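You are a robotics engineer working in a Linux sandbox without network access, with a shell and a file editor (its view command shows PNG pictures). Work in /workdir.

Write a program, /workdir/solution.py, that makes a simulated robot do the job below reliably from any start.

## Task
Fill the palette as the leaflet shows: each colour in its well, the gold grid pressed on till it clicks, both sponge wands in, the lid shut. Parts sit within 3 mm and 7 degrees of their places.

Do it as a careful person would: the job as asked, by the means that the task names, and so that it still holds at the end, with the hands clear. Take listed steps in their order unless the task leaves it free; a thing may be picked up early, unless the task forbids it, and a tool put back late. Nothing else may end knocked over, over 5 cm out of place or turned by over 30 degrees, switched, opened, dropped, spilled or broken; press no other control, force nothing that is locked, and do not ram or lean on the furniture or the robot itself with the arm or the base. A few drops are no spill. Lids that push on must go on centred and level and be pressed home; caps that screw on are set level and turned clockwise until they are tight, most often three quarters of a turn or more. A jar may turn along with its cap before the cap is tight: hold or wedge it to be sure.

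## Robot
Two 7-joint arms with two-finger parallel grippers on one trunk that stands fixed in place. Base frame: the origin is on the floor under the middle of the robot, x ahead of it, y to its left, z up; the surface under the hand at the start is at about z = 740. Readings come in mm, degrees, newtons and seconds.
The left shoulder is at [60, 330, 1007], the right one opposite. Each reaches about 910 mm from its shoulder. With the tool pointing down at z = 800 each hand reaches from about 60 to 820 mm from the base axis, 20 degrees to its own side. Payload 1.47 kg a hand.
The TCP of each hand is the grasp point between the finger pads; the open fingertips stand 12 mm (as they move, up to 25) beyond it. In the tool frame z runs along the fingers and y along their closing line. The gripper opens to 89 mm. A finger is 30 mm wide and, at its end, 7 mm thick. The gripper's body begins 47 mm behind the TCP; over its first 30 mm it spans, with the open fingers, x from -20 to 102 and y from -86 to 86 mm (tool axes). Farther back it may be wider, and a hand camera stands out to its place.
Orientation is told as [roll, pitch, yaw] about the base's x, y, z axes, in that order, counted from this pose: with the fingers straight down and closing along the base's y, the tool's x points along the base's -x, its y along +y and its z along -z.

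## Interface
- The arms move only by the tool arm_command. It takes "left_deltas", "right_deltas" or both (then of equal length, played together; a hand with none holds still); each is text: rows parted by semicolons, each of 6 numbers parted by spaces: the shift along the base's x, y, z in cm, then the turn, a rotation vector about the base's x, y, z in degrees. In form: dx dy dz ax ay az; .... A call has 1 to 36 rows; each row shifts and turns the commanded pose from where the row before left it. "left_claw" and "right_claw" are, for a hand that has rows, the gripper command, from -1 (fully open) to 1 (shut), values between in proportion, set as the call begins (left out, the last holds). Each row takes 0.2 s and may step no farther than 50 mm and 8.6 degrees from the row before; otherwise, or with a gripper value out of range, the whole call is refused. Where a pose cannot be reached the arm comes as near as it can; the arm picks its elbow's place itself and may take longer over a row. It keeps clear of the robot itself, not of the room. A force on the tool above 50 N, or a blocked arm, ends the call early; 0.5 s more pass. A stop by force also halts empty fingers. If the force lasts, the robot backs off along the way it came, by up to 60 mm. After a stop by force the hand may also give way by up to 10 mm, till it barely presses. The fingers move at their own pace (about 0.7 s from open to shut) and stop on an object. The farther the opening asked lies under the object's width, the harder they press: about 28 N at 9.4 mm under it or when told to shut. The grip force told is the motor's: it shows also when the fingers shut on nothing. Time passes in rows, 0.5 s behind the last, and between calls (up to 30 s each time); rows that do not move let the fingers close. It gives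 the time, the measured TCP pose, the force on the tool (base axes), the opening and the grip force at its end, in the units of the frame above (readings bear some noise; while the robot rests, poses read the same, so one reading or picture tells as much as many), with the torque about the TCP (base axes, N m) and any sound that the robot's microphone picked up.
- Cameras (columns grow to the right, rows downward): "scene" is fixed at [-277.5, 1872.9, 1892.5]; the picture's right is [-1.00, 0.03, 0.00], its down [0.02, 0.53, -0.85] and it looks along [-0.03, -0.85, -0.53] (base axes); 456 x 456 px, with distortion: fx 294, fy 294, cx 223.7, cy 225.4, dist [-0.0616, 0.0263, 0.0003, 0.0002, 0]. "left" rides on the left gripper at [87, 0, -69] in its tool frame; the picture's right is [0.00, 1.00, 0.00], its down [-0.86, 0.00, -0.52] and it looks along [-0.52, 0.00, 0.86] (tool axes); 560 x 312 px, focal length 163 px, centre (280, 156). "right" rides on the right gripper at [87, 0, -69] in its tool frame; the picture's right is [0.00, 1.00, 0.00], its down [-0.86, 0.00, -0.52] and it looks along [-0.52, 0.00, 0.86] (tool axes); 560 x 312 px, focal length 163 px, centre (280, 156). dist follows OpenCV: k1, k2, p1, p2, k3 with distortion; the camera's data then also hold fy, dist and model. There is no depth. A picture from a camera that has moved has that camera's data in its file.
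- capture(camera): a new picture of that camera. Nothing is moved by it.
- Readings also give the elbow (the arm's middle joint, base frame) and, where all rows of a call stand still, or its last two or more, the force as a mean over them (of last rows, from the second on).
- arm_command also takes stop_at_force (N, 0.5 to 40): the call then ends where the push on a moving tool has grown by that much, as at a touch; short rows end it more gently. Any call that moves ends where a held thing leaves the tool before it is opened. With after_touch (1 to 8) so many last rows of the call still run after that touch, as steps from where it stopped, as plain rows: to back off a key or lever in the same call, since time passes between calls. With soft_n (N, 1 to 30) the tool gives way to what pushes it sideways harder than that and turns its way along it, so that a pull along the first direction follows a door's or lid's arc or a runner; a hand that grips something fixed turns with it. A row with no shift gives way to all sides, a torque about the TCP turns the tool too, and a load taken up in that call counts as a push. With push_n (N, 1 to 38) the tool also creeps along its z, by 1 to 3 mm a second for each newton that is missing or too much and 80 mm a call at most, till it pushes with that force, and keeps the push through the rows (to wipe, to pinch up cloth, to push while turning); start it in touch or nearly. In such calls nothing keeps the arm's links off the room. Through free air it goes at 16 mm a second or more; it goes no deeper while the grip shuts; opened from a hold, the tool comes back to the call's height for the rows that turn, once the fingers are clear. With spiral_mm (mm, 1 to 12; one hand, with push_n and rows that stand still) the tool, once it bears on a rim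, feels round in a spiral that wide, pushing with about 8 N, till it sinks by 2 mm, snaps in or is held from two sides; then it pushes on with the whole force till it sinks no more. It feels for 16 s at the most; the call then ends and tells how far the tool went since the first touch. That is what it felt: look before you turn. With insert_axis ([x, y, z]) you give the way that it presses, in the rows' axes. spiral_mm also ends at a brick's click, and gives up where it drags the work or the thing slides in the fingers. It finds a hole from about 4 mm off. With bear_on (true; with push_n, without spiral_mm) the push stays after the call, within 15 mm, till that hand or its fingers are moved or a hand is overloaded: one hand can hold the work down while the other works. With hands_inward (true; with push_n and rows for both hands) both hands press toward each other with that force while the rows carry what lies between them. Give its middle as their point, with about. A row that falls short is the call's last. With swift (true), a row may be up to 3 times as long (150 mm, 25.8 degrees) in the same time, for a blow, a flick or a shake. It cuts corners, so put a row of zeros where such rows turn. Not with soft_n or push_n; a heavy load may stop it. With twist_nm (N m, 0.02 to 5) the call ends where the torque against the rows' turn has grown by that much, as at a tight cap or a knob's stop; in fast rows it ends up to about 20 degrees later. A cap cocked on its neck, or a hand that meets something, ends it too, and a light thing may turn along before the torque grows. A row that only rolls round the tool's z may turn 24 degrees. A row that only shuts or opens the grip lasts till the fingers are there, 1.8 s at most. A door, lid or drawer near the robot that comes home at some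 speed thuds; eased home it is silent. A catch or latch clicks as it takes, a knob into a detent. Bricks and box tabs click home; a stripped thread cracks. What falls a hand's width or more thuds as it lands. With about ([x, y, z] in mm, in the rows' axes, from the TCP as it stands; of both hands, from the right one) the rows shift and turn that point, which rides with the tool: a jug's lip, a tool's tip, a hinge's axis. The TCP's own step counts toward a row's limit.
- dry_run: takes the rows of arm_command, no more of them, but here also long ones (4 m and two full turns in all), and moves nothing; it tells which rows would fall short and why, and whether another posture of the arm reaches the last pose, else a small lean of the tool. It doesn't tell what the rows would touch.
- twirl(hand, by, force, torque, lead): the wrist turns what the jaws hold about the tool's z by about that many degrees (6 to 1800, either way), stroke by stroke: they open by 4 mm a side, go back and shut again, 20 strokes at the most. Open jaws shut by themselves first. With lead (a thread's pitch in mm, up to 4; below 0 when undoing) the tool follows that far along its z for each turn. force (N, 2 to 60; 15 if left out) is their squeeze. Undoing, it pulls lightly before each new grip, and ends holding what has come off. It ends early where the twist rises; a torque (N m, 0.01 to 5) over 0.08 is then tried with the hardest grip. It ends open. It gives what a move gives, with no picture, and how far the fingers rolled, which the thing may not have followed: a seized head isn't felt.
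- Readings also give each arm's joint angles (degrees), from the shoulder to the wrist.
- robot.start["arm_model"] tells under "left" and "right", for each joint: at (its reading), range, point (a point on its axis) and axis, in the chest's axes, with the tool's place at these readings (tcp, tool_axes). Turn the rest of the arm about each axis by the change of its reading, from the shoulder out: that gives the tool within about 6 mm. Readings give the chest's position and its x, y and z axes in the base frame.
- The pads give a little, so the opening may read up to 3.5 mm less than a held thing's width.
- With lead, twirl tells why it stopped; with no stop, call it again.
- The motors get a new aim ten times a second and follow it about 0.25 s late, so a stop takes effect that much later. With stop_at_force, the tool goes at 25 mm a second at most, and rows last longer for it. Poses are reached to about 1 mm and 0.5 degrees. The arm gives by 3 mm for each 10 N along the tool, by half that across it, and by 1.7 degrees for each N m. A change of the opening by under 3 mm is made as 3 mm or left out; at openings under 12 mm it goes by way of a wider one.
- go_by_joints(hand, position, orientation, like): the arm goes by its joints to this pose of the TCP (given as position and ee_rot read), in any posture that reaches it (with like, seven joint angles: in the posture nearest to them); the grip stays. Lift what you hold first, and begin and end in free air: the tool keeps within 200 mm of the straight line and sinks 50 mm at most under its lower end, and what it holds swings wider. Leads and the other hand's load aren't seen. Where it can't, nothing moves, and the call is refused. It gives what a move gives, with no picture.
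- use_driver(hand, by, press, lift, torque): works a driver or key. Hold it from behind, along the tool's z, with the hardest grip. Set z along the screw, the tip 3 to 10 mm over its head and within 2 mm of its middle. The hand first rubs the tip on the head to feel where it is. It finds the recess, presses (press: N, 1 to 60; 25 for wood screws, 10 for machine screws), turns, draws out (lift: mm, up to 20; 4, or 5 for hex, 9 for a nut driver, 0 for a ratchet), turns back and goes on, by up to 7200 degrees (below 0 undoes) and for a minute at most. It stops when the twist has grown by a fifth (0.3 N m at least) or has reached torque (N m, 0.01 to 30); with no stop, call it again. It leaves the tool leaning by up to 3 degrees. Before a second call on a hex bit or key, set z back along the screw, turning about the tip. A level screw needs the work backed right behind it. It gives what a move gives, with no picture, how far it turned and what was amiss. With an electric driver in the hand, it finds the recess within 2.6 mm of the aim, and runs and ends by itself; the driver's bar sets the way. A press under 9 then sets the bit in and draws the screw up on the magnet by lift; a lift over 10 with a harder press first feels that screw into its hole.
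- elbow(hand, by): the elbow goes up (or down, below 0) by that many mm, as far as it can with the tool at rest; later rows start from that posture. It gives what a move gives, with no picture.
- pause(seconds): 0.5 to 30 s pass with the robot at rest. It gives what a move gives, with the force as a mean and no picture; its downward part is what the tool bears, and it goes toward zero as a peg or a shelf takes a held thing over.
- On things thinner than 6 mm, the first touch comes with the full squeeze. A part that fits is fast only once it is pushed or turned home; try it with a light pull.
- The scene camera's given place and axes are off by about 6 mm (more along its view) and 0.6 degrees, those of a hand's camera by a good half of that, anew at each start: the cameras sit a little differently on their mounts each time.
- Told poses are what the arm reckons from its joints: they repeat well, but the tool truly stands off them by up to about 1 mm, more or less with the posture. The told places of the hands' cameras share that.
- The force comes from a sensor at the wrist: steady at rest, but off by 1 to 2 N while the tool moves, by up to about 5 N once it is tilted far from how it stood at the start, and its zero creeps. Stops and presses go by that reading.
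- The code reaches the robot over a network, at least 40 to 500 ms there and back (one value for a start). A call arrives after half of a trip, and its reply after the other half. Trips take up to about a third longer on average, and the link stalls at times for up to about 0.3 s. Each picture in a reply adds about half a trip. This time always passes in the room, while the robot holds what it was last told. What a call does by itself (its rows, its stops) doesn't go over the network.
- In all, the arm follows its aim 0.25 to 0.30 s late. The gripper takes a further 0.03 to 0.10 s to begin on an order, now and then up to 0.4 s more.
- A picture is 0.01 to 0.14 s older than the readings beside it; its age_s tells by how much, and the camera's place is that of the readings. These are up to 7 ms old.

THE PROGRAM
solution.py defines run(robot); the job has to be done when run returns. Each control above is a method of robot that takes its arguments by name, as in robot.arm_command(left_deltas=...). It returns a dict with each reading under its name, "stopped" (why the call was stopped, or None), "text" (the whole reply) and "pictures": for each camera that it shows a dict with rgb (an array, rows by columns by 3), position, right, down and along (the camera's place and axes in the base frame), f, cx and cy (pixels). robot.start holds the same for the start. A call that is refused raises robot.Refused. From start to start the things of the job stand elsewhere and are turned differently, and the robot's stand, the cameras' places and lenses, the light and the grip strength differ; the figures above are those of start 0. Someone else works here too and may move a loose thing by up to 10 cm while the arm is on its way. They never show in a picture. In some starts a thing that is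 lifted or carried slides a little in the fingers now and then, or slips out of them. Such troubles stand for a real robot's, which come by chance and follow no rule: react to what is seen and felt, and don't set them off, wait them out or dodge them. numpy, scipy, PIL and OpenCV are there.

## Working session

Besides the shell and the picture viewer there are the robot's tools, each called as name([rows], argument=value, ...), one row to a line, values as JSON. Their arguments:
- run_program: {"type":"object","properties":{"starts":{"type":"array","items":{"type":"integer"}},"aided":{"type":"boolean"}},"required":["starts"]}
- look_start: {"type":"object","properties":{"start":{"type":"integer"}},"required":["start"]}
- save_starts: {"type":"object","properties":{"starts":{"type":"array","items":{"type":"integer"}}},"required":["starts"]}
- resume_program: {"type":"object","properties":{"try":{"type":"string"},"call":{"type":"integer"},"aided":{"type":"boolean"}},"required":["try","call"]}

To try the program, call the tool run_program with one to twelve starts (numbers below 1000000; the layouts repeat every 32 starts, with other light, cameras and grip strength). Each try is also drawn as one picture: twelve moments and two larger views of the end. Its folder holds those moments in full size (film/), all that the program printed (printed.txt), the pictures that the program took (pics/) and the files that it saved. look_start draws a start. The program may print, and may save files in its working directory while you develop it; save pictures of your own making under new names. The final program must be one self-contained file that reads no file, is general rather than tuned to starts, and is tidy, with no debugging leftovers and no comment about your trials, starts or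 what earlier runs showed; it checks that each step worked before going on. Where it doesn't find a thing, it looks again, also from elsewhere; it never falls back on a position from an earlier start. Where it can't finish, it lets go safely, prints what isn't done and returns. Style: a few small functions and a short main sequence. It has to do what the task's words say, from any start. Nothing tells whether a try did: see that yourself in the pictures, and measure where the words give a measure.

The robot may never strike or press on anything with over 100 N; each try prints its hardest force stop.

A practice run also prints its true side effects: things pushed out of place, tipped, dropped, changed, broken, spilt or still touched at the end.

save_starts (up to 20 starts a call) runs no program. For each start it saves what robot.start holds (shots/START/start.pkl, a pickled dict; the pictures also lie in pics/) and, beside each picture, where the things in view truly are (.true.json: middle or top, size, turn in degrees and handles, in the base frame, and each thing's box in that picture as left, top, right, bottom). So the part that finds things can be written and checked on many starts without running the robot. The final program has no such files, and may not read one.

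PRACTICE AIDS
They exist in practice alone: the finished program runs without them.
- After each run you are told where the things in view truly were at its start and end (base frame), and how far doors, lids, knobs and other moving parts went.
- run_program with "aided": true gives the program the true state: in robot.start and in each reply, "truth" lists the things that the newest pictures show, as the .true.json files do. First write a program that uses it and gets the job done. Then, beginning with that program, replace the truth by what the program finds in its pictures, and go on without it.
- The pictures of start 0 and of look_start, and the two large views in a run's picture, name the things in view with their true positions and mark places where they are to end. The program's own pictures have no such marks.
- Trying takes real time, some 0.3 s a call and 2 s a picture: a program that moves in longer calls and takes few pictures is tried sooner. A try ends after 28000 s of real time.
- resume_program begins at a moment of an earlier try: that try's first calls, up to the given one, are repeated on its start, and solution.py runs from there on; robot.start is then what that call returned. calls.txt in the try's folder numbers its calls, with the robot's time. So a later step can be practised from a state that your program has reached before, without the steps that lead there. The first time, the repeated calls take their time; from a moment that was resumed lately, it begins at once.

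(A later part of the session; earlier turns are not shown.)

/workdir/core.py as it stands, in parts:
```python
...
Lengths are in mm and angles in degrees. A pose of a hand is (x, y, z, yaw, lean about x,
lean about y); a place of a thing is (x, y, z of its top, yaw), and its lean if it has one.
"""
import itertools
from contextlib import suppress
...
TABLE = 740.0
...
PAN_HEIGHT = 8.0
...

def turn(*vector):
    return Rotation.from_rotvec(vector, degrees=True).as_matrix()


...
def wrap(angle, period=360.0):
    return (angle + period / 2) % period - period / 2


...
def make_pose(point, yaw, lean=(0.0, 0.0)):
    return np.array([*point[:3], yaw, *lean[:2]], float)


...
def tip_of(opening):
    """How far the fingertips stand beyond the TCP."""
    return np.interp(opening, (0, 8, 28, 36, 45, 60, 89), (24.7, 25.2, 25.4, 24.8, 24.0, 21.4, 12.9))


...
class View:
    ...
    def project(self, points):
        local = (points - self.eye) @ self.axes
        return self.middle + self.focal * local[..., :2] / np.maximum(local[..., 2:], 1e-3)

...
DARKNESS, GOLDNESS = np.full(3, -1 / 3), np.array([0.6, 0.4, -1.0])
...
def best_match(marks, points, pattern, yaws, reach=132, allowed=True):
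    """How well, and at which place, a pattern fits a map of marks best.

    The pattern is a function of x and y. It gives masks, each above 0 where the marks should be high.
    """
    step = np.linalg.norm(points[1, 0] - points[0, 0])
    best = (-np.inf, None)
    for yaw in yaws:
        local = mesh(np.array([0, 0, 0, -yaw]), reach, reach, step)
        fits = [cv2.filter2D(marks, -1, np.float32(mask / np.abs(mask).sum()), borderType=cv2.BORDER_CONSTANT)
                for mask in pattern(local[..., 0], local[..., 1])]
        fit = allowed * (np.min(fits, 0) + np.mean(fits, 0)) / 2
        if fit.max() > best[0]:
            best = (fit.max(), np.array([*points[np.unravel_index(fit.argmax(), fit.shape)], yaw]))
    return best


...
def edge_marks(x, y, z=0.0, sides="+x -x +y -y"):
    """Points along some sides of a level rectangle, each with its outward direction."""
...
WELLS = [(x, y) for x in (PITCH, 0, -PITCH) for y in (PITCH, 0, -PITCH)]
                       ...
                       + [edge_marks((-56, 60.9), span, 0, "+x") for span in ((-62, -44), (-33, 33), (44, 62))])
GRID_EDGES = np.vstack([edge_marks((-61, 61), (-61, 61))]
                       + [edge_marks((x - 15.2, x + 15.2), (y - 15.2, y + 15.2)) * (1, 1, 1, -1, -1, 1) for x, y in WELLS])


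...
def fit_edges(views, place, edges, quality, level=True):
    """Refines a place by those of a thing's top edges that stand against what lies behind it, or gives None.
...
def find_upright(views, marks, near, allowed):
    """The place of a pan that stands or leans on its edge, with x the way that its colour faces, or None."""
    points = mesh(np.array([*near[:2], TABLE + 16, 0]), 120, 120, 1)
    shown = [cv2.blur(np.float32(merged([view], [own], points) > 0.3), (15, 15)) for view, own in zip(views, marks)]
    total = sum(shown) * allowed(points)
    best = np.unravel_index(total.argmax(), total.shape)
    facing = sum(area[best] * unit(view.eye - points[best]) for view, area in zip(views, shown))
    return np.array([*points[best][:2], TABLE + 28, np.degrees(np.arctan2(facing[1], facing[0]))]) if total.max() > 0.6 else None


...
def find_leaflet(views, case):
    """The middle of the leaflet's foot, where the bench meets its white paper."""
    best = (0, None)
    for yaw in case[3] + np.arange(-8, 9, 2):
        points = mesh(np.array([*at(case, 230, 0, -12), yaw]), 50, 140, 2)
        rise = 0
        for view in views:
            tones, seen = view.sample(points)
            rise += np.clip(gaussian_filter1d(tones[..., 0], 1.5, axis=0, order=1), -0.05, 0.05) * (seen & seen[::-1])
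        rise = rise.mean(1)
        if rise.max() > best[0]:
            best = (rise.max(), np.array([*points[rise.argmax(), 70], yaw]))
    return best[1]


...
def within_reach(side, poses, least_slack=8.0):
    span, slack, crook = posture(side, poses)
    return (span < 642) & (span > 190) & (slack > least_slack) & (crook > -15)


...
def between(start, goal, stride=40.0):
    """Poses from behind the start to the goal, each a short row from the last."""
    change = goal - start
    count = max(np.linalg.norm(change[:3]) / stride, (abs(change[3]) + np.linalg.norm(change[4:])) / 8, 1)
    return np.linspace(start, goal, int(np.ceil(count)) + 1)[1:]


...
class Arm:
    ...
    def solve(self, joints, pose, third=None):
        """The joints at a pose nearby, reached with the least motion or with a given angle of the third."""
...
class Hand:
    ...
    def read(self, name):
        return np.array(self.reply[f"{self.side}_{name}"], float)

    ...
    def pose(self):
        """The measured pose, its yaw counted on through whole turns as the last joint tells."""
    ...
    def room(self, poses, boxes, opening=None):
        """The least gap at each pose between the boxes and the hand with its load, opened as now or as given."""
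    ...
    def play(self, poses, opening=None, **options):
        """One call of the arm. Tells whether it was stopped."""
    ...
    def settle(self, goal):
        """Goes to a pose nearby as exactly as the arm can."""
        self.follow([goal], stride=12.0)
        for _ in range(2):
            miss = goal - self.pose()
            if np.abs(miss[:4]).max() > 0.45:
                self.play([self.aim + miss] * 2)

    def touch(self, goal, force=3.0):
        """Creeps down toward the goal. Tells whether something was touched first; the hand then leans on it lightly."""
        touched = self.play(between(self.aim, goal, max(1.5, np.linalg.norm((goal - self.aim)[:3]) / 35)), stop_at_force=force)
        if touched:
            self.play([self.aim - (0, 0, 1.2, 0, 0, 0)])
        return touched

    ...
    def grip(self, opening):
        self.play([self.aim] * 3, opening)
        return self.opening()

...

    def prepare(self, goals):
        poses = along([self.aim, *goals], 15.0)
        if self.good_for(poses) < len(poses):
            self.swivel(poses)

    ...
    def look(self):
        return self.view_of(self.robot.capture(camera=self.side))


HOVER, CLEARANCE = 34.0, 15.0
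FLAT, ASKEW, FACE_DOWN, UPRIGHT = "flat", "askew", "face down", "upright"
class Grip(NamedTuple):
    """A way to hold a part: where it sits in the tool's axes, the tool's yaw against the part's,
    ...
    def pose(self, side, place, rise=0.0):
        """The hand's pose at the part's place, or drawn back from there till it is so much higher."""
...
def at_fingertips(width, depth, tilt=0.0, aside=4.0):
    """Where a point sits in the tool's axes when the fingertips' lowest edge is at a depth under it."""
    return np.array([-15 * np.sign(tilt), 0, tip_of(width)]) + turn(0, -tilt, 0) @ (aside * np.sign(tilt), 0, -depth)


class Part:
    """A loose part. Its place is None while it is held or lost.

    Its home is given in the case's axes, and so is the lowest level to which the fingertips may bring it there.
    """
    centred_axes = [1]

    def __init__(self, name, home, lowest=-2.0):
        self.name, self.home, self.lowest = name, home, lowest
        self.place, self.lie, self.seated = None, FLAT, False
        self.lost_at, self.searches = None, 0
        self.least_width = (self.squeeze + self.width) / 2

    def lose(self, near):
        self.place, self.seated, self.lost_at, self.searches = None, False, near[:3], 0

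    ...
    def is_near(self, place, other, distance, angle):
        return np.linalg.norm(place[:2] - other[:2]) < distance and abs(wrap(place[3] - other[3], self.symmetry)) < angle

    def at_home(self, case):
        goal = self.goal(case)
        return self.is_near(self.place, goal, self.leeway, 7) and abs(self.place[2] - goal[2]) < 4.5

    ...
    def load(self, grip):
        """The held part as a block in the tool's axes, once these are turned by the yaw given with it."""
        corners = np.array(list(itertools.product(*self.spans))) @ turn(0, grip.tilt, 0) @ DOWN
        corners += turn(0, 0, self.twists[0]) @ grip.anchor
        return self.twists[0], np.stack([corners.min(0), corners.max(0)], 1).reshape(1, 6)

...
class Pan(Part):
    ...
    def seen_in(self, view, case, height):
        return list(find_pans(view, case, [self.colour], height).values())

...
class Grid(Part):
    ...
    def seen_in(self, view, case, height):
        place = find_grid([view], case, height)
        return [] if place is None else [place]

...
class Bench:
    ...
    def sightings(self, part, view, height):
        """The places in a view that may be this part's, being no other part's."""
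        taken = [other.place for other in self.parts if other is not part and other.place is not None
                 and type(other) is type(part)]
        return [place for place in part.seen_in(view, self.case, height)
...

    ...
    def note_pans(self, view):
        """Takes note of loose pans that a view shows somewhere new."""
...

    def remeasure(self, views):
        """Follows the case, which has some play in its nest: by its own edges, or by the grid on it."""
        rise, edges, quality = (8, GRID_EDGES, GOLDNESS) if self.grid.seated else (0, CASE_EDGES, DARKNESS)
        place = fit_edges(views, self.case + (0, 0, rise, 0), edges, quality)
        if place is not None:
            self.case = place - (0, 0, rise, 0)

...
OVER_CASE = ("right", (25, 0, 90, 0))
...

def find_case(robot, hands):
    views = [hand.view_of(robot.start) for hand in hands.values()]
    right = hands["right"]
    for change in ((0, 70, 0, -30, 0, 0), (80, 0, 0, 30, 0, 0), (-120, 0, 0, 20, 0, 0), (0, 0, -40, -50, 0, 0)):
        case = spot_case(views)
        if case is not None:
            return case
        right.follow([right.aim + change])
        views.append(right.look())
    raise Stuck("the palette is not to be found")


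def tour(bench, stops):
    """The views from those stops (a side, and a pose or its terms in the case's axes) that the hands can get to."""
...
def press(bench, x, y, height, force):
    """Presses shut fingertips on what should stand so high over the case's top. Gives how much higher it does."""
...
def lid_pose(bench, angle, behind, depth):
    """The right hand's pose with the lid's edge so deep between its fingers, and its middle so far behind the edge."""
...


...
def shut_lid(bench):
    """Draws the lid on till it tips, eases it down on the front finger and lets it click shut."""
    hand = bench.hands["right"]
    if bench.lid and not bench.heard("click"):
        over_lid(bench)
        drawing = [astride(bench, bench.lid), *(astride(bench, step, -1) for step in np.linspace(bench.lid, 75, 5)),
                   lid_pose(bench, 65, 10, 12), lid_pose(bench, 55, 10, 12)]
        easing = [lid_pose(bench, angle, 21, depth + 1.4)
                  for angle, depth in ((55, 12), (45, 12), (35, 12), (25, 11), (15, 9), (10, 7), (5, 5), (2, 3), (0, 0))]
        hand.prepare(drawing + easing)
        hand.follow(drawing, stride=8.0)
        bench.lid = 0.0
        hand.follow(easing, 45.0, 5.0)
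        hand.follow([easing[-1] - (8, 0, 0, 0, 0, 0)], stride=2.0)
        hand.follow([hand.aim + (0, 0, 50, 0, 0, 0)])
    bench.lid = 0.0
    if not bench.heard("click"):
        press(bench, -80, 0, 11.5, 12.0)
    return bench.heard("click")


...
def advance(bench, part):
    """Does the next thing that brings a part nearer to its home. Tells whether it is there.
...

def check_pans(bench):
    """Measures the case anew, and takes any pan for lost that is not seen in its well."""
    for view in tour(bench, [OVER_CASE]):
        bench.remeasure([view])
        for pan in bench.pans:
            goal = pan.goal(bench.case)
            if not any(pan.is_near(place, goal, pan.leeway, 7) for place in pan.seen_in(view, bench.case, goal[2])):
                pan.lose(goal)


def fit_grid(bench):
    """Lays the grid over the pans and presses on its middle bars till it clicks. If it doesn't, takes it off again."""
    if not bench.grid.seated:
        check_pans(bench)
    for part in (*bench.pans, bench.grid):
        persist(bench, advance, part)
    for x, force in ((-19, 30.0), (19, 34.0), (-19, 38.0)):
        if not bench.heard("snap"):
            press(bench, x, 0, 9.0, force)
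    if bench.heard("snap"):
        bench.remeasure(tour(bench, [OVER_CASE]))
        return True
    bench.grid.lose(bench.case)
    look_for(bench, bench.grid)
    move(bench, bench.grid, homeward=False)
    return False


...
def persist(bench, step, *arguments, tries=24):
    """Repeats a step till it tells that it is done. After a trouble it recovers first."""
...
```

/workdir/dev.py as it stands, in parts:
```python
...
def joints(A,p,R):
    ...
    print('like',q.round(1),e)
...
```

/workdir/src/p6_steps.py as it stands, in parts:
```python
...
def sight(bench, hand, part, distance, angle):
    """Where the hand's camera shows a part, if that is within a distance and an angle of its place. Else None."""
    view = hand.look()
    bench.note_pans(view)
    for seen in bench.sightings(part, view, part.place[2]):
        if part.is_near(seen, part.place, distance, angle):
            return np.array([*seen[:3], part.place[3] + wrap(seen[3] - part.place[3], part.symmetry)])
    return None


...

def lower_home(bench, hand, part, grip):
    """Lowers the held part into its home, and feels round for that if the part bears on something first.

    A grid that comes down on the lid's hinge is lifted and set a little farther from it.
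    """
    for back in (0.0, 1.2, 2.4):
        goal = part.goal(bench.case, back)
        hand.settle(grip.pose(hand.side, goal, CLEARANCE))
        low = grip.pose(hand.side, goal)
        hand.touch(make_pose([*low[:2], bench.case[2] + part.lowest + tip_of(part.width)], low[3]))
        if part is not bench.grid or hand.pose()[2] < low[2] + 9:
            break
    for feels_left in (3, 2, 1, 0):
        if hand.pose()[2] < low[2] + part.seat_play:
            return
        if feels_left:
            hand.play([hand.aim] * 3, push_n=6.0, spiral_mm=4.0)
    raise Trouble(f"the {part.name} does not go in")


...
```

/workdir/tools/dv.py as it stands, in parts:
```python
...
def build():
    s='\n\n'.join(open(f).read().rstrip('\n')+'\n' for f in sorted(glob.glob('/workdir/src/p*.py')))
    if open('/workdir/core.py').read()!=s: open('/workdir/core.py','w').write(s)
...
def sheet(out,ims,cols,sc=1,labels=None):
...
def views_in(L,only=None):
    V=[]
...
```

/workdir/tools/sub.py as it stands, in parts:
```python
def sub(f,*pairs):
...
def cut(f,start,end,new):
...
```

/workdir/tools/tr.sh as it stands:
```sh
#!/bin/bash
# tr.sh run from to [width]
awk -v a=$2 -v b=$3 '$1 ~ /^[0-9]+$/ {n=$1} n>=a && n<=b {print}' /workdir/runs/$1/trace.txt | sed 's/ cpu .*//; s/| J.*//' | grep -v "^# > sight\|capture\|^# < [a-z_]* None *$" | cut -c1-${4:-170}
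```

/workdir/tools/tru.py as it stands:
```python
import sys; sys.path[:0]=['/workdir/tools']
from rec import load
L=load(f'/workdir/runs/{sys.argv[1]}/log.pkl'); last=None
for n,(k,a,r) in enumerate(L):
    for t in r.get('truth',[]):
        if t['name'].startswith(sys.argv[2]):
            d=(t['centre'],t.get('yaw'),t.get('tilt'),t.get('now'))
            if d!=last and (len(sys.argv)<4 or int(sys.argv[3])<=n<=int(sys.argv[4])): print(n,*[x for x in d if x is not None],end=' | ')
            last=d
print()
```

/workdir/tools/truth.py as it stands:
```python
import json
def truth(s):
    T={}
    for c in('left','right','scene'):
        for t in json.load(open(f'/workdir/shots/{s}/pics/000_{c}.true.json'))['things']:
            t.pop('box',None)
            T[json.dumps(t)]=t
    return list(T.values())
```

```bash
cd /workdir; python tools/lf.py 027_start{19,23,33,34,39} | cut -c1-170; python tools/gridlog.py '027*' | cut -c1-200; tools/tr.sh 027_start33 168 178 190; tools/tr.sh 027_start39 180 194 190
```

```text
027_start19
    182 the left hand was stopped in row 22 (left hand): the held thin
 185-193 blue pan [595.4, 35.4, 748.0, 54.0] flat | true ([595.0, 37.0, 744.0], 53.0, 0)
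027_start23
    262 the gold grid does not sit right
 264-272 gold grid [636.3, -119.5, 760.9, 89.9, -0.1, 0.2] askew | true ([636.0, -120.0, 757.0], 90.0, 0)
027_start33
    176 the fingers can't get down to the blue pan
 178-186 blue pan [461.8, 188.8, 748.0, 60.0] flat | true ([462.0, 188.0, 744.0], 149.0, 0)
    259 the left hand was stopped in row 13 (left hand): the held thin
 262-270 gold grid [571.9, -83.0, 766.3, 1.7, -0.4, 2.2] askew | true ([572.0, -84.0, 762.0], 91.0, 2)
    279 the left hand was stopped in row 5 (left hand): the held thing
 282-290 gold grid [510.9, -14.1, 759.3, 1.7, -11.3, -0.2] askew | true ([511.0, -16.0, 756.0], 91.0, 11)
    320 the gold grid does not go in
027_start34
    205 the right hand was stopped in row 4 (right hand): the held thi
 208-216 purple pan [732.1, -184.7, 748.0, 0.0] flat | true ([732.0, -184.0, 744.0], -95.0, 0)
027_start39
    193 the green pan does not sit right
 195-204 green pan [496.1, -131.9, 758.0, 0.0] askew | true ([497.0, -132.0, 752.0], 0.0, 0)
027_start18 left T+6.3(515.2,-87.9|0,0) S+1.1(517.2,-88.1|-1,0) # < lower_home
027_start19 left T+0.1(516.5,-50.7|-0,0) # < lower_home
027_start20 left T+0.1(566.7,-101.6|0,-0) # < lower_home
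027_start23 right T+0.3(616.8,-138.2|0,0) # < lower_home
027_start24 right T-0.1(517.1,-88.7|0,0) # < lower_home
027_start30 left T+6.1(515.2,-51.7|-0,-0) S+0.1(516.5,-50.1|0,0) # < lower_home
027_start31 left T+5.7(615.4,-88.2|0,-0) S-0.3(615.8,-89.4|-1,1) # < lower_home
027_start32 left T+11.6(619.4,-51.1|-0,-0) T+0.6(617.2,-50.2|0,0) # < lower_home
027_start33 left T+6.9(564.4,-99.5|-0,-0) S+5.7(561.8,-97.3|1,0) S+6.0(562.7,-92.2|-0,-0) S+4.0(564.6,-88.8|-3,-1) # PRINT the go
027_start33 left T+6.4(563.8,-99.6|-0,-0) S+0.4(566.3,-99.5|0,-0) # < lower_home
027_start34 left T+6.6(615.8,-52.2|0,0) S+0.7(615.9,-49.9|-2,0) # < lower_home
027_start38 left T+6.5(515.7,-88.4|0,-0) S+0.8(516.7,-88.8|-0,0) # < lower_home
027_start39 right T+6.5(514.6,-150.8|0,-0) S+0.7(516.1,-149.8|0,-0) # < lower_home
168 arm r 2  308.8 [544.8,-80.2,811.1] [-0.1,0.3,0.8] F[0.0,-0.1,-0.1] w 32.1   
169 arm r 3 claw=0.01 310.2 [544.8,-80.3,811.1] [-0.1,0.3,0.8] F[-0.1,0.0,-0.3] w 44.0   
# < sight [545.5, -81.2, 756.0, 1.7] 
# > take . blue pan@[541.7, 153.7, 748.0, -35.6]
171 arm r 13  313.8 [339.4,-378.4,1020.1] [-0.2,0.1,-89.9] F[0.3,-0.3,-0.7] w 44.0   
172 arm l 14 claw=0.01 317.7 [542.3,153.8,800.9] [0.1,0.1,54.5] F[-0.4,0.0,0.2] w 44.0   
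# < sight [479.8, 180.8, 748.0, -31.3] 
174 arm l 7  319.9 [480.1,180.5,782.7] [0.0,0.0,58.8] F[-0.6,0.0,-0.7] w 44.0   
175 arm l 16 saf=4.0 322.6 [480.7,180.5,771.5] [0.1,0.0,58.8] F[-0.5,-0.3,0.6] w 44.0 STOP 10 (left hand): the force on the tool changed by as much as was a  
176 arm l 1  323.4 [480.2,180.6,771.7] [0.0,0.0,58.8] F[-0.7,-0.1,2.4] w 44.0   
# PRINT the fingers can't get down to the blue pan
# > recover .
177 arm l 3 claw=-0.08 324.6 [480.0,181.0,771.3] [0.1,0.0,58.9] F[-0.6,-0.4,1.5] w 48.0   
178 arm l 4  325.9 [479.8,180.9,804.4] [0.1,0.0,58.8] F[-0.7,0.1,-0.3] w 48.0   
# > look_for . blue pan@None
180 arm r 3 claw=0.55 311.3 [366.9,-193.3,767.2] [-0.2,-0.2,-21.8] F[-0.6,0.1,0.0] w 28.1   
181 arm r 4  312.8 [367.5,-192.6,801.2] [-0.2,-0.2,-21.8] F[-0.6,-0.2,-0.2] w 28.1   
# < take (right,G([0.0, 0.0, 19.2],0,0.0,0.0),[497.9, -131.9, 756.0, -0.3]) 
# > seat . right G([0.0, 0.0, 19.2],0,0.0,0.0)
182 arm r 6  314.6 [497.8,-132.1,809.0] [0.0,-0.1,-0.5] F[-0.6,-0.4,-0.1] w 28.1   
183 arm r 3  315.8 [497.2,-131.9,789.9] [0.0,-0.1,-0.5] F[-0.6,-0.2,0.1] w 28.1   
# > seen_held green pan@None . [0.0, 0.0, 19.2]
# < seen_held [0.3, 0.0, 19.2] 
# > remeasure . (.)
# < remeasure None [539.2, -168.8, 752.0, 0.1]
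# > lower_home . right green pan@None G([0.3, 0.0, 19.2],0,0.0,0.0)
185 arm r 2  317.0 [501.2,-130.9,790.0] [0.0,-0.1,0.0] F[-0.5,-0.4,0.0] w 28.1   
186 arm r 10 saf=3.0 319.5 [501.5,-131.0,778.7] [0.0,-0.1,0.0] F[-0.6,-0.2,0.3] w 28.1 STOP 10 (right hand): the force on the tool changed by as much as was   
187 arm r 1  320.3 [501.5,-131.0,778.7] [0.0,-0.2,0.0] F[-1.6,-0.4,2.8] w 28.1   
188 arm r 3 n=6.0 mm=4.0 337.4 [496.4,-131.1,776.6] [-0.4,0.1,0.3] F[0.5,-7.1,7.2] w 28.1   
# > release right G([0.3, 0.0, 19.2],0,0.0,0.0) [501.1, -130.9, 756.0, 0.1]
189 arm r 3 claw=0.28 339.2 [496.4,-131.2,776.7] [-0.3,0.1,0.3] F[-0.7,-0.2,0.2] w 32.0   
190 arm r 4  340.6 [494.4,-126.3,808.2] [-0.3,0.1,0.3] F[-0.5,-0.3,0.1] w 32.0   
191 arm r 2  341.6 [495.7,-130.9,809.9] [-0.3,0.1,0.3] F[-0.4,0.0,-0.3] w 32.0   
192 arm r 3 claw=0.01 343.0 [495.7,-130.9,809.9] [-0.3,0.1,0.8] F[-0.4,-0.1,-0.1] w 44.1   
# PRINT the green pan does not sit right
# > recover .
194 arm r 3 claw=-0.08 344.5 [495.7,-130.9,809.9] [-0.3,0.1,0.8] F[-0.2,-0.2,-0.1] w 48.0   
```

```bash
cd /workdir && cat > tools/t35.py <<'EOF'
import sys,glob,re; sys.path[:0]=['/workdir/tools']
import numpy as np
for f in sorted(g for a in sys.argv[1:] for g in glob.glob(f'/workdir/runs/{a}/trace.txt')):
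    T=open(f).read().split('\n'); out=[]; sp=0
    for i,l in enumerate(T):
        m=re.match(r'# < survey True \((\[.*?\])',l)
        if m: c0=np.array(eval(m[1])); nom=np.array([round((c0[0]-35.5)/50)*50+35.5,round((c0[1]+20)/50)*50-20]); out.append('S%.1f,%.1f'%tuple(c0[:2]-nom))
        m=re.match(r'# < remeasure None (\[.*?\])',l)
        if m:
            c=np.array(eval(m[1])); s=''
            for k in T[i+1:i+9]:
                if 'mm=4' in k: s='*'
                if k.startswith('# > rel'): break
            out.append('%.1f,%.1f'%tuple(c[:2]-nom)+s)
    print(f.split('/')[3][4:],*out)
EOF
python tools/t35.py '027*' '026*' '023*'
```

```text
Traceback (most recent call last):
  File "/workdir/tools/t35.py", line 14, in <module>
    out.append('%.1f,%.1f'%tuple(c[:2]-nom)+s)
                                       ^^^
NameError: name 'nom' is not defined
```

```bash
cd /workdir && grep -h "< survey" runs/027_start18/trace.txt runs/023_start99/trace.txt | cut -c1-120; sed -i 's/survey True/survey \\w+/' tools/t35.py; python tools/t35.py '027*' '026*' '023*'
```

```text
# < survey True ([534.7, -69.2, 752.0, -0.1],[772.7, -69.8, 740.0, -2.1],cream pan@[520.4, -254.8, 748.0, -43.2],yellow 
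# < survey None ([585.4, -69.3, 752.0, -0.1],[793.5, -71.4, 740.0, 3.9],cream pan@[381.0, -8.2, 748.0, 2.0],yellow pan@[
start101 S-0.5,-0.3 -0.6,0.2 -1.3,-0.3 -0.3,-0.5 -1.0,0.6 -0.6,-0.1 -0.3,-0.5 -0.4,0.7 -0.1,0.3 -0.3,0.9 -0.8,0.0 0.3,0.7 -0.2,-1.1
start105 S-0.7,-1.5 -1.1,-0.6 -0.6,-1.2 -1.1,-2.2 -1.3,-0.6 -0.7,-0.5 -0.8,-2.4 -1.8,-0.8 -0.7,-1.6 -1.3,-2.7 -0.2,-1.2 -0.4,-2.5 -0.8,0.5
start106 S-1.1,-0.7 -0.4,0.2 -0.7,-0.2 -0.3,-0.6 -0.7,0.5 -1.0,-0.2 -1.2,-1.1 -0.8,0.5 -1.4,-0.5 0.5,-1.9 -1.3,-0.6 -0.4,0.9 0.1,-1.2
start113 S1.4,-0.2 1.0,0.8 1.2,0.4 1.6,-0.5 1.2,0.2 1.6,-0.1 1.4,-0.1 1.3,0.8 1.3,-0.1 2.1,0.0 2.8,0.4 1.4,1.1 1.3,1.1
start116 S0.7,0.0 0.3,0.9 0.7,0.1 1.0,-0.5 1.1,0.9 1.1,0.3 0.5,-0.2
start117 S0.8,-0.7 0.6,-0.6 -0.8,0.1 0.4,-1.2 0.3,-1.0 -0.4,-1.5 -0.5,-0.4 0.8,-1.1 0.2,-0.9 0.3,-1.4 1.1,-1.2 0.7,-5.4 -0.3,-5.4 0.1,-5.3 0.3,-5.6 -0.1,-5.7 0.2,-5.6
start120 S2.3,0.3 0.9,0.0 0.8,-0.6 2.8,0.2 2.3,1.0 3.0,0.7 2.8,0.5 2.7,1.3 1.9,-0.6 1.5,-1.1 3.0,0.9 2.2,0.7 2.7,0.8
start122 S-0.6,0.8 0.3,1.7 0.3,1.0 -0.2,0.7 0.4,2.0 0.4,1.3 0.8,1.0 1.1,2.5 1.5,1.6 1.1,1.6 0.1,1.2 0.6,1.3 0.5,1.8
start124 S-0.5,-0.7 -0.5,0.1 0.2,-0.6 -0.3,-0.6 -0.2,0.2 0.1,-0.3 0.0,-0.3 -0.1,0.1 -0.9,0.3 -0.2,-0.6 -0.2,-0.7
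start125 S0.9,0.2 0.6,0.5 0.9,0.3 0.9,0.2 0.2,0.8 0.8,0.1 1.3,0.3 0.8,0.7 1.4,-0.1 0.9,0.1 0.5,0.1 1.2,0.0 1.3,0.0 1.0,1.2
start127 S0.7,-0.1 0.7,0.7 0.4,0.3 1.1,0.0 1.9,0.4 1.5,0.4 0.7,0.0 0.9,1.3 2.4,0.0 1.9,0.0 1.4,0.4 1.4,-0.1 1.5,0.7
start99 S-0.1,0.7 -0.2,1.4 -0.2,1.0 -0.3,0.4 -0.1,1.5 -0.1,1.2 0.7,1.1 -0.1,1.7 1.0,0.7 1.4,1.0 0.3,1.3 0.8,1.3 0.7,1.5
start10 S1.7,0.2 2.0,0.6 1.3,0.3 1.6,-0.1 2.0,0.8 1.4,0.3 1.7,0.2 2.8,0.9 2.4,0.4 1.5,1.2 2.2,0.7 1.9,0.9
start12 S0.6,2.1 0.2,3.0 0.4,2.8 0.5,2.1 0.2,3.3 1.3,0.4 0.5,2.5 0.9,1.7 0.8,0.6 -0.2,1.8 0.0,2.8 1.3,2.6
start13 S-0.4,1.4 -0.7,2.0 -0.6,1.6 -0.6,1.0 -0.8,2.1 -0.9,1.5 -0.3,1.3 -0.3,2.6 0.6,1.5 2.0,2.2 -0.3,1.9 -0.2,2.0
start14 S0.4,-0.3 1.0,0.3 1.0,-0.4 0.9,-0.5 1.3,0.1 1.0,-0.1 1.7,0.0 1.3,0.2 1.4,-0.5 1.9,-0.5 0.7,-0.3 1.3,0.0
start16 S0.1,0.5 0.2,1.5 0.3,1.0* -0.9,-0.1 -0.4,1.6 -0.8,0.6 -0.4,0.4 -0.5,1.8 -0.1,0.7 0.0,0.4 -0.1,1.0 0.2,1.1
start9 S-0.3,-0.1 0.1,0.4 -0.5,0.2 0.0,-0.6 0.1,0.8 -1.4,0.2 -0.6,-0.6 0.1,1.0 0.3,0.3 0.4,-0.2 1.1,0.0 0.2,-0.2
start18 S-0.8,0.8 -0.9,1.5 -0.6,1.1 -0.2,0.8 -0.2,1.8 -0.1,1.1 0.2,1.0 -0.5,1.9 0.2,0.7 0.1,1.0 -0.3,1.2 -0.2,1.4
start19 S1.2,1.2 0.6,1.5 0.9,1.5 0.5,1.2 0.4,2.0* 0.5,0.9 0.2,0.4 1.0,1.2 0.8,-0.8 0.9,-2.1 0.4,1.2 1.5,1.9
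start20 S0.3,-0.8 -0.3,-0.2 0.8,-0.8 0.2,-0.7 0.8,0.1 0.9,-0.5 1.2,-0.8 0.6,0.0 1.9,-0.9 1.1,-0.5 0.3,-0.4 1.8,-0.6
start23 S0.2,-0.3 0.5,0.5 0.9,0.1 0.8,-0.5 0.9,0.8 1.1,-0.1 0.9,-0.4 0.6,1.1 2.2,-0.1 1.6,-0.3 1.4,0.3 1.4,0.4
start24 S0.8,0.2 0.6,0.7 1.0,-0.1 1.4,-0.6 0.2,0.9 0.5,0.1 1.2,-0.3 0.8,1.1 -1.1,-0.2 -0.4,-0.2 0.9,0.4 1.2,0.4
start30 S-0.2,-0.1 -0.3,0.6 -0.3,0.4 -0.1,-0.8 -0.3,0.5 -0.6,0.1 -0.1,-0.3 -0.2,0.4 0.4,-0.2 -0.3,0.0 -0.7,0.0 0.7,0.3
start31 S-0.6,0.8 -1.4,1.7 -0.8,1.2 -0.9,0.6 0.4,1.4 -1.5,0.9 -1.7,0.4 -1.6,1.9 0.7,0.5 -0.2,0.7 -1.0,1.0 -0.9,1.1
start32 S1.6,0.2 1.7,0.9 1.6,0.9 1.7,0.4 1.7,1.2 1.4,0.5 2.2,0.3 2.2,1.2 2.1,0.2 2.0,0.4 2.1,1.1 2.0,1.0
start33 S-1.6,1.2 -1.2,2.1 -1.2,1.5 -1.4,0.9 -1.4,2.3 -1.2,1.3* -2.0,0.4 -2.4,2.2* -0.3,1.7 -1.2,1.2 -1.8,1.5 -1.0,1.9
start34 S-0.4,-1.0 -0.1,-0.4 0.0,-0.9 -0.3,-1.4 -0.1,-0.2 -0.7,-1.2 0.2,-1.8 -0.4,-0.8 1.0,-0.9 -0.3,-1.8 -0.7,-1.1 1.2,-0.6
start38 S-0.1,0.7 -0.4,1.0 -0.2,0.9 -0.5,0.5 -0.4,1.5 -0.2,0.9 -0.2,0.9 -0.4,1.3 0.0,0.6 -0.2,1.0 -0.6,1.0 0.3,0.9
start39 S-0.6,-0.2 -0.9,0.4 -0.6,0.5 -1.0,-0.4 -0.8,0.8 -0.8,0.2 0.2,-0.1 3.7,1.2* 1.8,0.9* -0.6,-0.2 -1.2,-0.1 -1.3,0.3 -0.1,0.4
```

```bash
cd /workdir && cat > tools/t36.py <<'EOF'
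from dv import *
ims=[];lab=[]
for d in sorted(glob.glob('/workdir/runs/027_*'))+sorted(glob.glob('/workdir/runs/026_*')):
    L=load(d+'/log.pkl'); V=views_in(L)[:14]
    lf=[t for k,a,r in L for t in r.get('truth',[]) if t['name']=='leaflet'][0]; c=np.array(lf['centre']); yaw=lf['yaw']+90
    ax=turn(0,0,yaw)@turn(0,27,0)
    u,w=np.meshgrid(np.arange(190,-190,-1.),np.arange(150,-150,-1.)); P=c+u[...,None]*ax[:,1]+w[...,None]*ax[:,2]
    best=None
    for v in V:
        px=v.project(P).astype(np.float32); seen=cv2.remap(v.free,px,None,cv2.INTER_NEAREST)
        sc=seen.mean()/np.linalg.norm(v.eye-c)
        if best is None or sc>best[0]: best=(sc,cv2.remap(v.rgb,px,None,cv2.INTER_LINEAR))
    ims.append(best[1]*200/np.percentile(best[1],90)); lab.append(d[-7:])
sheet('view/a.png',ims,6,0.65,lab)
EOF
python tools/t36.py
```

```text
(no output)
```

View /workdir/view/a.png

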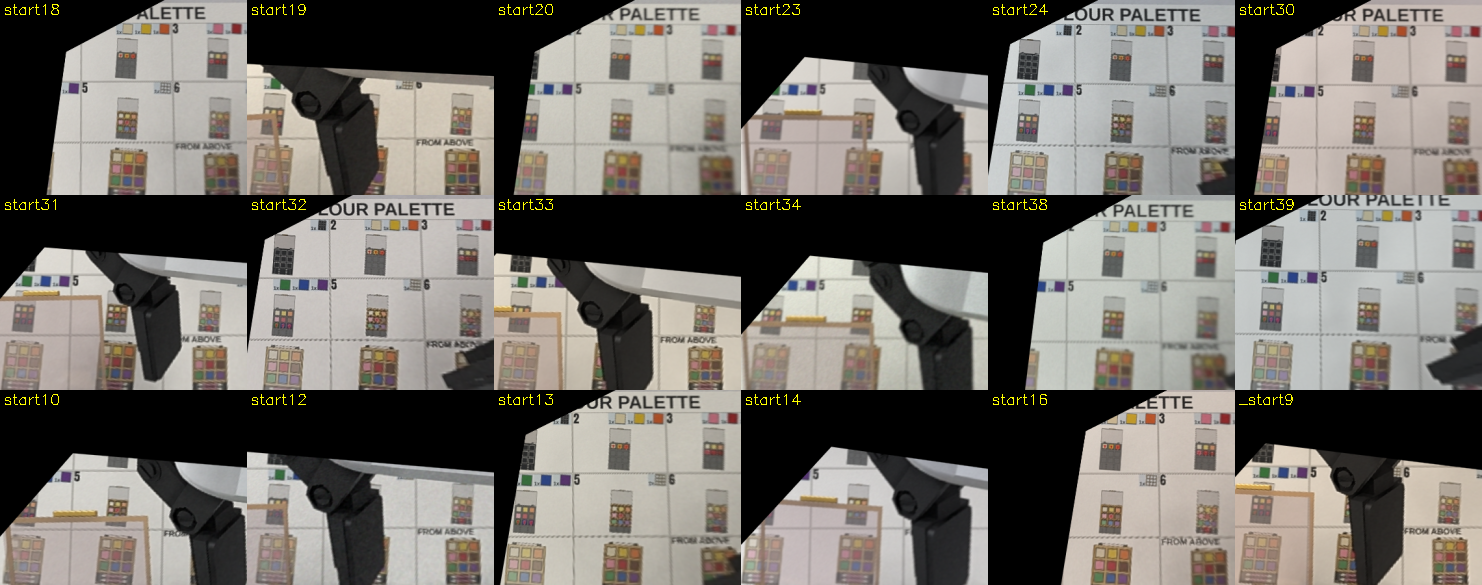

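```bash
cd /workdir && python - <<'EOF'
import sys; sys.path[:0]=['/workdir/tools']
from sub import sub,cut
cut('p6_steps.py','def lower_home','    for feels_left','''def lower_home(bench, hand, part, grip):
    """Lowers the held part into its home, and feels round for that if the part bears on something first.

    The height at which the grid bears tells whether it is on the hinge or on the tray; it is then set off that.
    """
    back = 0.0
    for step in (1.4, 1.1, 0.8, 0.0):
        goal = part.goal(bench.case, back)
        hand.settle(grip.pose(hand.side, goal, CLEARANCE))
        low = grip.pose(hand.side, goal)
        hand.touch(make_pose([*low[:2], bench.case[2] + part.lowest + tip_of(part.width)], low[3]))
        above = hand.pose()[2] - low[2]
        if part is not bench.grid or above < 4.5:
            break
        back += step if above > 9 else -step
''')
cut('p6_steps.py','    view = hand.look()\n    bench.note_pans(view)','    return None','''    view, place = hand.look(), part.place
    bench.note_pans(view)
    for seen in bench.sightings(part, view, place[2]):
        if part.is_near(seen, place, distance, angle):
            return np.array([*seen[:3], place[3] + wrap(seen[3] - place[3], part.symmetry)])
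''')
EOF
python tools/dv.py; tools/tr.sh 027_start33 170 200 150 | head -20; python tools/tru.py 027_start33 blue 170 186 | cut -c1-150
```

```text
# < sight [545.5, -81.2, 756.0, 1.7] 
# > take . blue pan@[541.7, 153.7, 748.0, -35.6]
171 arm r 13  313.8 [339.4,-378.4,1020.1] [-0.2,0.1,-89.9] F[0.3,-0.3,-0.7] w 44.0   
172 arm l 14 claw=0.01 317.7 [542.3,153.8,800.9] [0.1,0.1,54.5] F[-0.4,0.0,0.2] w 44.0   
# < sight [479.8, 180.8, 748.0, -31.3] 
174 arm l 7  319.9 [480.1,180.5,782.7] [0.0,0.0,58.8] F[-0.6,0.0,-0.7] w 44.0   
175 arm l 16 saf=4.0 322.6 [480.7,180.5,771.5] [0.1,0.0,58.8] F[-0.5,-0.3,0.6] w 44.0 STOP 10 (left hand): the force on the tool changed by as much as
176 arm l 1  323.4 [480.2,180.6,771.7] [0.0,0.0,58.8] F[-0.7,-0.1,2.4] w 44.0   
# PRINT the fingers can't get down to the blue pan
# > recover .
177 arm l 3 claw=-0.08 324.6 [480.0,181.0,771.3] [0.1,0.0,58.9] F[-0.6,-0.4,1.5] w 48.0   
178 arm l 4  325.9 [479.8,180.9,804.4] [0.1,0.0,58.8] F[-0.7,0.1,-0.3] w 48.0   
# > look_for . blue pan@None
179 arm l 6 claw=-1.0 327.8 [425.3,155.3,839.9] [-0.3,-0.3,25.5] F[-0.2,-0.4,0.1] w 88.8   
181 arm l 13 claw=-1.0 331.1 [505.9,127.1,840.1] [-0.1,0.0,115.6] F[-0.4,0.1,-0.4] w 88.8   
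183 arm l 13 claw=-1.0 334.5 [425.4,155.4,840.2] [0.0,0.2,-154.6] F[-0.1,0.2,0.1] w 88.8   
185 arm l 13 claw=-1.0 337.8 [505.4,126.7,839.1] [-0.1,0.1,-64.5] F[-0.3,0.0,-0.1] w 88.8   
# < look_for None blue pan@[461.8, 188.8, 748.0, 60.0] flat
# > take . blue pan@[461.8, 188.8, 748.0, 60.0]
187 arm l 12 claw=0.01 348.1 [454.1,174.0,806.1] [-0.1,24.9,-120.1] F[-0.2,-0.1,0.1] w 44.0   
172 [485.0, 178.0, 744.0] 149.0 0 | 173 [472.0, 183.0, 744.0] 149.0 0 | 174 [464.0, 187.0, 744.0] 149.0 0 | 176 [463.0, 187.0, 744.0] 149.0 0 | 177 [4
```

```bash
cd /workdir && awk 'length>120 {print FILENAME": "FNR": "length}' src/*.py | wc -l; awk 'length>120 {print FILENAME":"FNR": "$0}' src/*.py; python -m pyflakes core.py 2>&1 | head; python - <<'EOF'
import re,ast
s=open('/workdir/core.py').read()
t=ast.parse(s)
names=set()
for n in ast.walk(t):
    if isinstance(n,(ast.FunctionDef,ast.ClassDef)): names.add(n.name)
    if isinstance(n,ast.Name) and isinstance(n.ctx,ast.Store): names.add(n.id)
    if isinstance(n,ast.Attribute) and isinstance(n.ctx,ast.Store): names.add(n.attr)
print([n for n in names if len(re.findall(r'\b'+n+r'\b',s))<2])
EOF
```

```text
23
src/p2_find.py:120:         _, _, sizes, middles = cv2.connectedComponentsWithStats(cv2.morphologyEx(alike, cv2.MORPH_OPEN, np.ones((3, 3))))
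src/p2_find.py:134:     pixels = [{colour: view.project(place[:3]) for colour, place in found.items()} for view, found in zip(views, sightings)]
src/p2_find.py:141:             result += [view.project(np.array([*spots[colour], TABLE + PAN_HEIGHT])) - pixel for colour, pixel in found.items()]
src/p2_find.py:166:                        + [edge_marks((x - 15.2, x + 15.2), (y - 15.2, y + 15.2)) * (1, 1, 1, -1, -1, 1) for x, y in WELLS])
src/p2_find.py:216:     return fit_edges(sorted(views, key=lambda view: np.linalg.norm(view.eye - place[:3]))[:3], place, GRID_EDGES, GOLDNESS)
src/p2_find.py:246:     return np.array([*points[best][:2], TABLE + 28, np.degrees(np.arctan2(facing[1], facing[0]))]) if total.max() > 0.6 else None
src/p2_find.py:321:     tab, rim = ((gold * seen)[:, part].sum(1) / (seen[:, part].sum(1) + 1) for part in (abs(across) < 20, abs(across) > 24))
src/p3_move.py:2:     """With the elbow up: the arm's stretch, how far its last joint is from its end, and how far its wrist bends down."""
src/p3_move.py:99:                 rates, miss = np.vstack([rates, np.eye(7)[2]]), np.r_[miss, np.clip(np.radians(third - joints[2]), -0.2, 0.2)]
src/p3_move.py:206:         touched = self.play(between(self.aim, goal, max(1.5, np.linalg.norm((goal - self.aim)[:3]) / 35)), stop_at_force=force)
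src/p3_move.py:224:         postures = [self.arm.solve(self.read("joint angles"), self.aim, third) for third in (0, -12, 12, -25, 25, -40, 40)]
src/p4_parts.py:58:         return np.linalg.norm(place[:2] - other[:2]) < distance and abs(wrap(place[3] - other[3], self.symmetry)) < angle
src/p4_parts.py:101:         plain = [Grip(at_fingertips(self.width, 6.0 if tilt else 5.8, tilt), twist + skew, tilt, 0, abs(tilt) + 2 * abs(skew))
src/p4_parts.py:135:         return [Grip(at_fingertips(self.width, 5.3) + (0, side, 0), twist) for side in (-26.9, 26.9) for twist in self.twists]
src/p4_parts.py:158:         return [Grip(at_fingertips(self.width, depth + 3 * bool(tilt), tilt), twist, tilt, roll, abs(tilt) + abs(roll) + cost)
src/p5_bench.py:73:                 if within_reach(hand.side, poses[1:], slack).all() and np.all(hand.room(poses, boxes, opening) > np.minimum(needed, margin)):
src/p5_bench.py:112:             part.place, part.lie = min(max(groups, key=len), key=lambda ray: np.linalg.norm(ray[1][:3] - ray[0]))[1], FLAT
src/p5_bench.py:163:                  + np.maximum(span.max(0) - 625, 0) + 5 * np.maximum(15 - crook.min(0), 0) + 0.4 * np.maximum(crossing - 150, 0))
src/p5_bench.py:223:                 for _, put in sorted(options, key=lambda pair: pair[0] + abs(pair[1].pose(hand.side, spot)[3] - hand.aim[3]) / 12):
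src/p6_steps.py:2: STOPS = ([("left", stop) for stop in ((-110, 190, 200, 20), (20, 170, 220, 180), (-90, 180, 150, 100), (-20, 170, 120, 10))]
src/p6_steps.py:252:                   for angle, depth in ((55, 12), (45, 12), (35, 12), (25, 11), (15, 9), (10, 7), (5, 5), (2, 3), (0, 0))]
src/p6_steps.py:268:     if part.lie == ASKEW and part.at_home(bench.case) and (part not in bench.pans or press(bench, *part.home[:3], 5.0) < 2):
src/p6_steps.py:370:     """Leaves the right hand high over the palette and the left one aside. What a hand still holds is let down where it is."""
python3.13: No module named pyflakes
[]
```

```bash
cd /workdir && cat > /tmp/e2.py <<'EOF'
import sys; sys.path[:0]=['/workdir/tools']
from sub import sub,cut
def head(f,title):
    p=open('/workdir/src/'+f).read(); open('/workdir/src/'+f,'w').write(f'# ---- {title} ----\n\n'+p)
sub('p1_base.py','''lean about y); a place of a thing is (x, y, z of its top, yaw), and its lean if it has one.
''','''lean about y); a place of a thing is (x, y, z of its top, yaw), and its lean if it has one.
The case's axes start on its top in the middle well, with x toward the hinge.
''','''def turn(*vector):''','''# ---- Geometry and cameras ----

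def turn(*vector):''')
head('p2_find.py','Finding things in pictures'); head('p3_move.py','Moving the arms'); head('p4_parts.py','The parts')
head('p5_bench.py','The bench'); head('p6_steps.py','The steps of the job')
sub('p2_find.py',
'''        _, _, sizes, middles = cv2.connectedComponentsWithStats(cv2.morphologyEx(alike, cv2.MORPH_OPEN, np.ones((3, 3))))
''','''        alike = cv2.morphologyEx(alike, cv2.MORPH_OPEN, np.ones((3, 3)))
        _, _, sizes, middles = cv2.connectedComponentsWithStats(alike)
''',
'''    pixels = [{colour: view.project(place[:3]) for colour, place in found.items()} for view, found in zip(views, sightings)]
''','''    pixels = [{colour: view.project(place[:3]) for colour, place in found.items()}
              for view, found in zip(views, sightings)]
''',
'''            result += [view.project(np.array([*spots[colour], TABLE + PAN_HEIGHT])) - pixel for colour, pixel in found.items()]
''','''            result += [view.project(np.r_[spots[colour], TABLE + PAN_HEIGHT]) - found[colour] for colour in found]
''',
'''GRID_EDGES = np.vstack([edge_marks((-61, 61), (-61, 61))]
                       + [edge_marks((x - 15.2, x + 15.2), (y - 15.2, y + 15.2)) * (1, 1, 1, -1, -1, 1) for x, y in WELLS])
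''','''OPENING_EDGES = edge_marks((-15.2, 15.2), (-15.2, 15.2)) * (1, 1, 1, -1, -1, 1)
GRID_EDGES = np.vstack([edge_marks((-61, 61), (-61, 61))] + [OPENING_EDGES + (*well, 0, 0, 0, 0) for well in WELLS])
''',
'''    return fit_edges(sorted(views, key=lambda view: np.linalg.norm(view.eye - place[:3]))[:3], place, GRID_EDGES, GOLDNESS)
''','''    nearest = sorted(views, key=lambda view: np.linalg.norm(view.eye - place[:3]))[:3]
    return fit_edges(nearest, place, GRID_EDGES, GOLDNESS)
''',
'''    best = np.unravel_index(total.argmax(), total.shape)
''','''    if total.max() < 0.6:
        return None
    best = np.unravel_index(total.argmax(), total.shape)
''',
'''np.degrees(np.arctan2(facing[1], facing[0]))]) if total.max() > 0.6 else None''','''np.degrees(np.arctan2(facing[1], facing[0]))])''',
'''    tab, rim = ((gold * seen)[:, part].sum(1) / (seen[:, part].sum(1) + 1) for part in (abs(across) < 20, abs(across) > 24))
''','''    tab, rim = ((gold * seen)[:, part].sum(1) / (seen[:, part].sum(1) + 1)
                for part in (abs(across) < 20, abs(across) > 24))
''',
'''    best = (0, None)
    for yaw in case[3]''','''    best = (-np.inf, None)
    for yaw in case[3]''')
sub('p3_move.py',
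'''"""With the elbow up: the arm's stretch, how far its last joint is from its end, and how far its wrist bends down."""''',
'''"""With the elbow up: the arm's stretch, the slack left in its last joint, and how far its wrist bends down."""''',
'''                rates, miss = np.vstack([rates, np.eye(7)[2]]), np.r_[miss, np.clip(np.radians(third - joints[2]), -0.2, 0.2)]
''','''                rates = np.vstack([rates, np.eye(7)[2]])
                miss = np.r_[miss, np.clip(np.radians(third - joints[2]), -0.2, 0.2)]
''',
'''        """Creeps down toward the goal. Tells whether something was touched first; the hand then leans on it lightly."""
        touched = self.play(between(self.aim, goal, max(1.5, np.linalg.norm((goal - self.aim)[:3]) / 35)), stop_at_force=force)
''','''        """Creeps down toward the goal. Tells whether something was touched first; the hand then rests on it."""
        stride = max(1.5, np.linalg.norm((goal - self.aim)[:3]) / 35)
        touched = self.play(between(self.aim, goal, stride), stop_at_force=force)
''',
'''        postures = [self.arm.solve(self.read("joint angles"), self.aim, third) for third in (0, -12, 12, -25, 25, -40, 40)]
''','''        now = self.read("joint angles")
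        postures = [self.arm.solve(now, self.aim, third) for third in (0, -12, 12, -25, 25, -40, 40)]
''','''    def prepare(self, goals):
''','''    def prepare(self, goals):
        """Swings the elbow beforehand if it would come to an end on the way through the goals."""
''')
sub('p4_parts.py',
'''        return np.linalg.norm(place[:2] - other[:2]) < distance and abs(wrap(place[3] - other[3], self.symmetry)) < angle
''','''        turned = abs(wrap(place[3] - other[3], self.symmetry))
        return np.linalg.norm(place[:2] - other[:2]) < distance and turned < angle
''',
'''        plain = [Grip(at_fingertips(self.width, 6.0 if tilt else 5.8, tilt), twist + skew, tilt, 0, abs(tilt) + 2 * abs(skew))
''','''        plain = [Grip(at_fingertips(self.width, 6.0 if tilt else 5.8, tilt), twist + skew, tilt,
                      cost=abs(tilt) + 2 * abs(skew))
''',
'''        return [Grip(at_fingertips(self.width, 5.3) + (0, side, 0), twist) for side in (-26.9, 26.9) for twist in self.twists]
''','''        crossing = at_fingertips(self.width, 5.3)
        return [Grip(crossing + (0, side, 0), twist) for side in (-26.9, 26.9) for twist in self.twists]
''',
'''        return [Grip(at_fingertips(self.width, depth + 3 * bool(tilt), tilt), twist, tilt, roll, abs(tilt) + abs(roll) + cost)
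''','''        return [Grip(at_fingertips(self.width, depth + 3 * bool(tilt), tilt), twist, tilt, roll,
                     cost=abs(tilt) + abs(roll) + cost)
''',
'''    Its home is given in the case's axes, and so is the lowest level to which the fingertips may bring it there.
''','''    Its home is given in the case's axes, and so is the lowest level to which the fingertips may bring it there.
    Each kind tells its spans and symmetry; the tool's yaws to take it and to seat it (twists, seat_twists);
    the fingers' openings (approach, squeeze, width, release); its height when laid out (found_at);
    how far over its home it may be let go (seat_play), and how far off that it may seem to sit (leeway).
''')
sub('p5_bench.py',
'''                if within_reach(hand.side, poses[1:], slack).all() and np.all(hand.room(poses, boxes, opening) > np.minimum(needed, margin)):
''','''                if (within_reach(hand.side, poses[1:], slack).all()
                        and np.all(hand.room(poses, boxes, opening) > np.minimum(needed, margin))):
''',
'''            part.place, part.lie = min(max(groups, key=len), key=lambda ray: np.linalg.norm(ray[1][:3] - ray[0]))[1], FLAT
''','''            _, part.place = min(max(groups, key=len), key=lambda ray: np.linalg.norm(ray[1][:3] - ray[0]))
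            part.lie = FLAT
''',
'''                 + np.maximum(span.max(0) - 625, 0) + 5 * np.maximum(15 - crook.min(0), 0) + 0.4 * np.maximum(crossing - 150, 0))
''','''                 + np.maximum(span.max(0) - 625, 0) + 5 * np.maximum(15 - crook.min(0), 0)
                 + 0.4 * np.maximum(crossing - 150, 0))
''',
'''                for _, put in sorted(options, key=lambda pair: pair[0] + abs(pair[1].pose(hand.side, spot)[3] - hand.aim[3]) / 12):
''','''                options.sort(key=lambda pair: pair[0] + abs(pair[1].pose(hand.side, spot)[3] - hand.aim[3]) / 12)
                for _, put in options:
''',
'''        place = fit_edges(views, self.case + (0, 0, rise, 0), edges, quality)
''','''        place = fit_edges(views, self.case + (0, 0, rise, 0), edges, quality) if views else None
''')
cut('p6_steps.py','STOPS = (','def find_case','''LEFT_STOPS = (-110, 190, 200, 20), (20, 170, 220, 180), (-90, 180, 150, 100), (-20, 170, 120, 10)
RIGHT_STOPS = ((-90, -20, 210, -260), (40, -100, 220, -180), (-110, -60, 170, -100), (-20, -190, 200, -20),
               (-130, 0, 110, -10, (0, 15)), (0, 0, 90, 0))
STOPS = [("left", stop) for stop in LEFT_STOPS] + [("right", stop) for stop in RIGHT_STOPS]


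''')
sub('p6_steps.py',
'''        easing = [lid_pose(bench, angle, 21, depth + 1.4)
                  for angle, depth in ((55, 12), (45, 12), (35, 12), (25, 11), (15, 9), (10, 7), (5, 5), (2, 3), (0, 0))]
''','''        depths = {55: 13.4, 45: 13.4, 35: 13.4, 25: 12.4, 15: 10.4, 10: 8.4, 5: 6.4, 2: 4.4, 0: 1.4}
        easing = [lid_pose(bench, angle, 21, depth) for angle, depth in depths.items()]
''',
'''    if part.lie == ASKEW and part.at_home(bench.case) and (part not in bench.pans or press(bench, *part.home[:3], 5.0) < 2):
''','''    seems_in = part.lie == ASKEW and part.at_home(bench.case)
    if seems_in and (part not in bench.pans or press(bench, *part.home[:3], 5.0) < 2):
''',
'''    """Leaves the right hand high over the palette and the left one aside. What a hand still holds is let down where it is."""''',
'''    """Lets down what is still held, and leaves the right hand high over the palette and the left one aside."""''')
cut('p6_steps.py','def check_pans','    for x, force in','''def check_pans(bench):
    """Measures the case anew, and takes any seated pan for lost that is not seen in its well."""
    for view in tour(bench, [OVER_CASE]):
        bench.remeasure([view])
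        for pan in bench.pans:
            goal = pan.goal(bench.case)
            seen = pan.seen_in(view, bench.case, goal[2])
            if pan.seated and not any(pan.is_near(place, goal, pan.leeway, 7) for place in seen):
                pan.lose(goal)


def lay_grid(bench):
    """Goes on with the grid, and makes sure of the pans before each try. Tells whether it lies over them."""
    grid = bench.grid
    if grid.place is not None and grid.lie == FLAT and not grid.seated:
        check_pans(bench)
    return all(advance(bench, part) for part in (*bench.pans, grid))


def fit_grid(bench):
    """Lays the grid over the pans and presses on its middle bars till it clicks. If it doesn't, takes it off again."""
    persist(bench, lay_grid)
''')
EOF
python /tmp/e2.py && python tools/dv.py && awk 'length>120 {print FILENAME":"FNR": "$0}' src/*.py; wc -l core.py; python tools/plan0.py 0 8 26
```

```text
1567 core.py
0 *R[pur [142 -40] t15 r0.0 s0 g8 relay]RRRRRL[bro [ 72 114] t0 r0.0 s12 g8 relay]RRLLLRR 5
8 *R[bro [140  -7] t0 r0.0 s0 g11 relay]RRRRRRRRL[pur [-176  312] t45 r0.0 s0 g3 relay]LLRR 3
26 *R[red [158 -18] t-35 r0.0 s12 g8 relay]RRRRRRLLLLRR[out [ 140 -216] t0 r12 s0 g45] 6
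```

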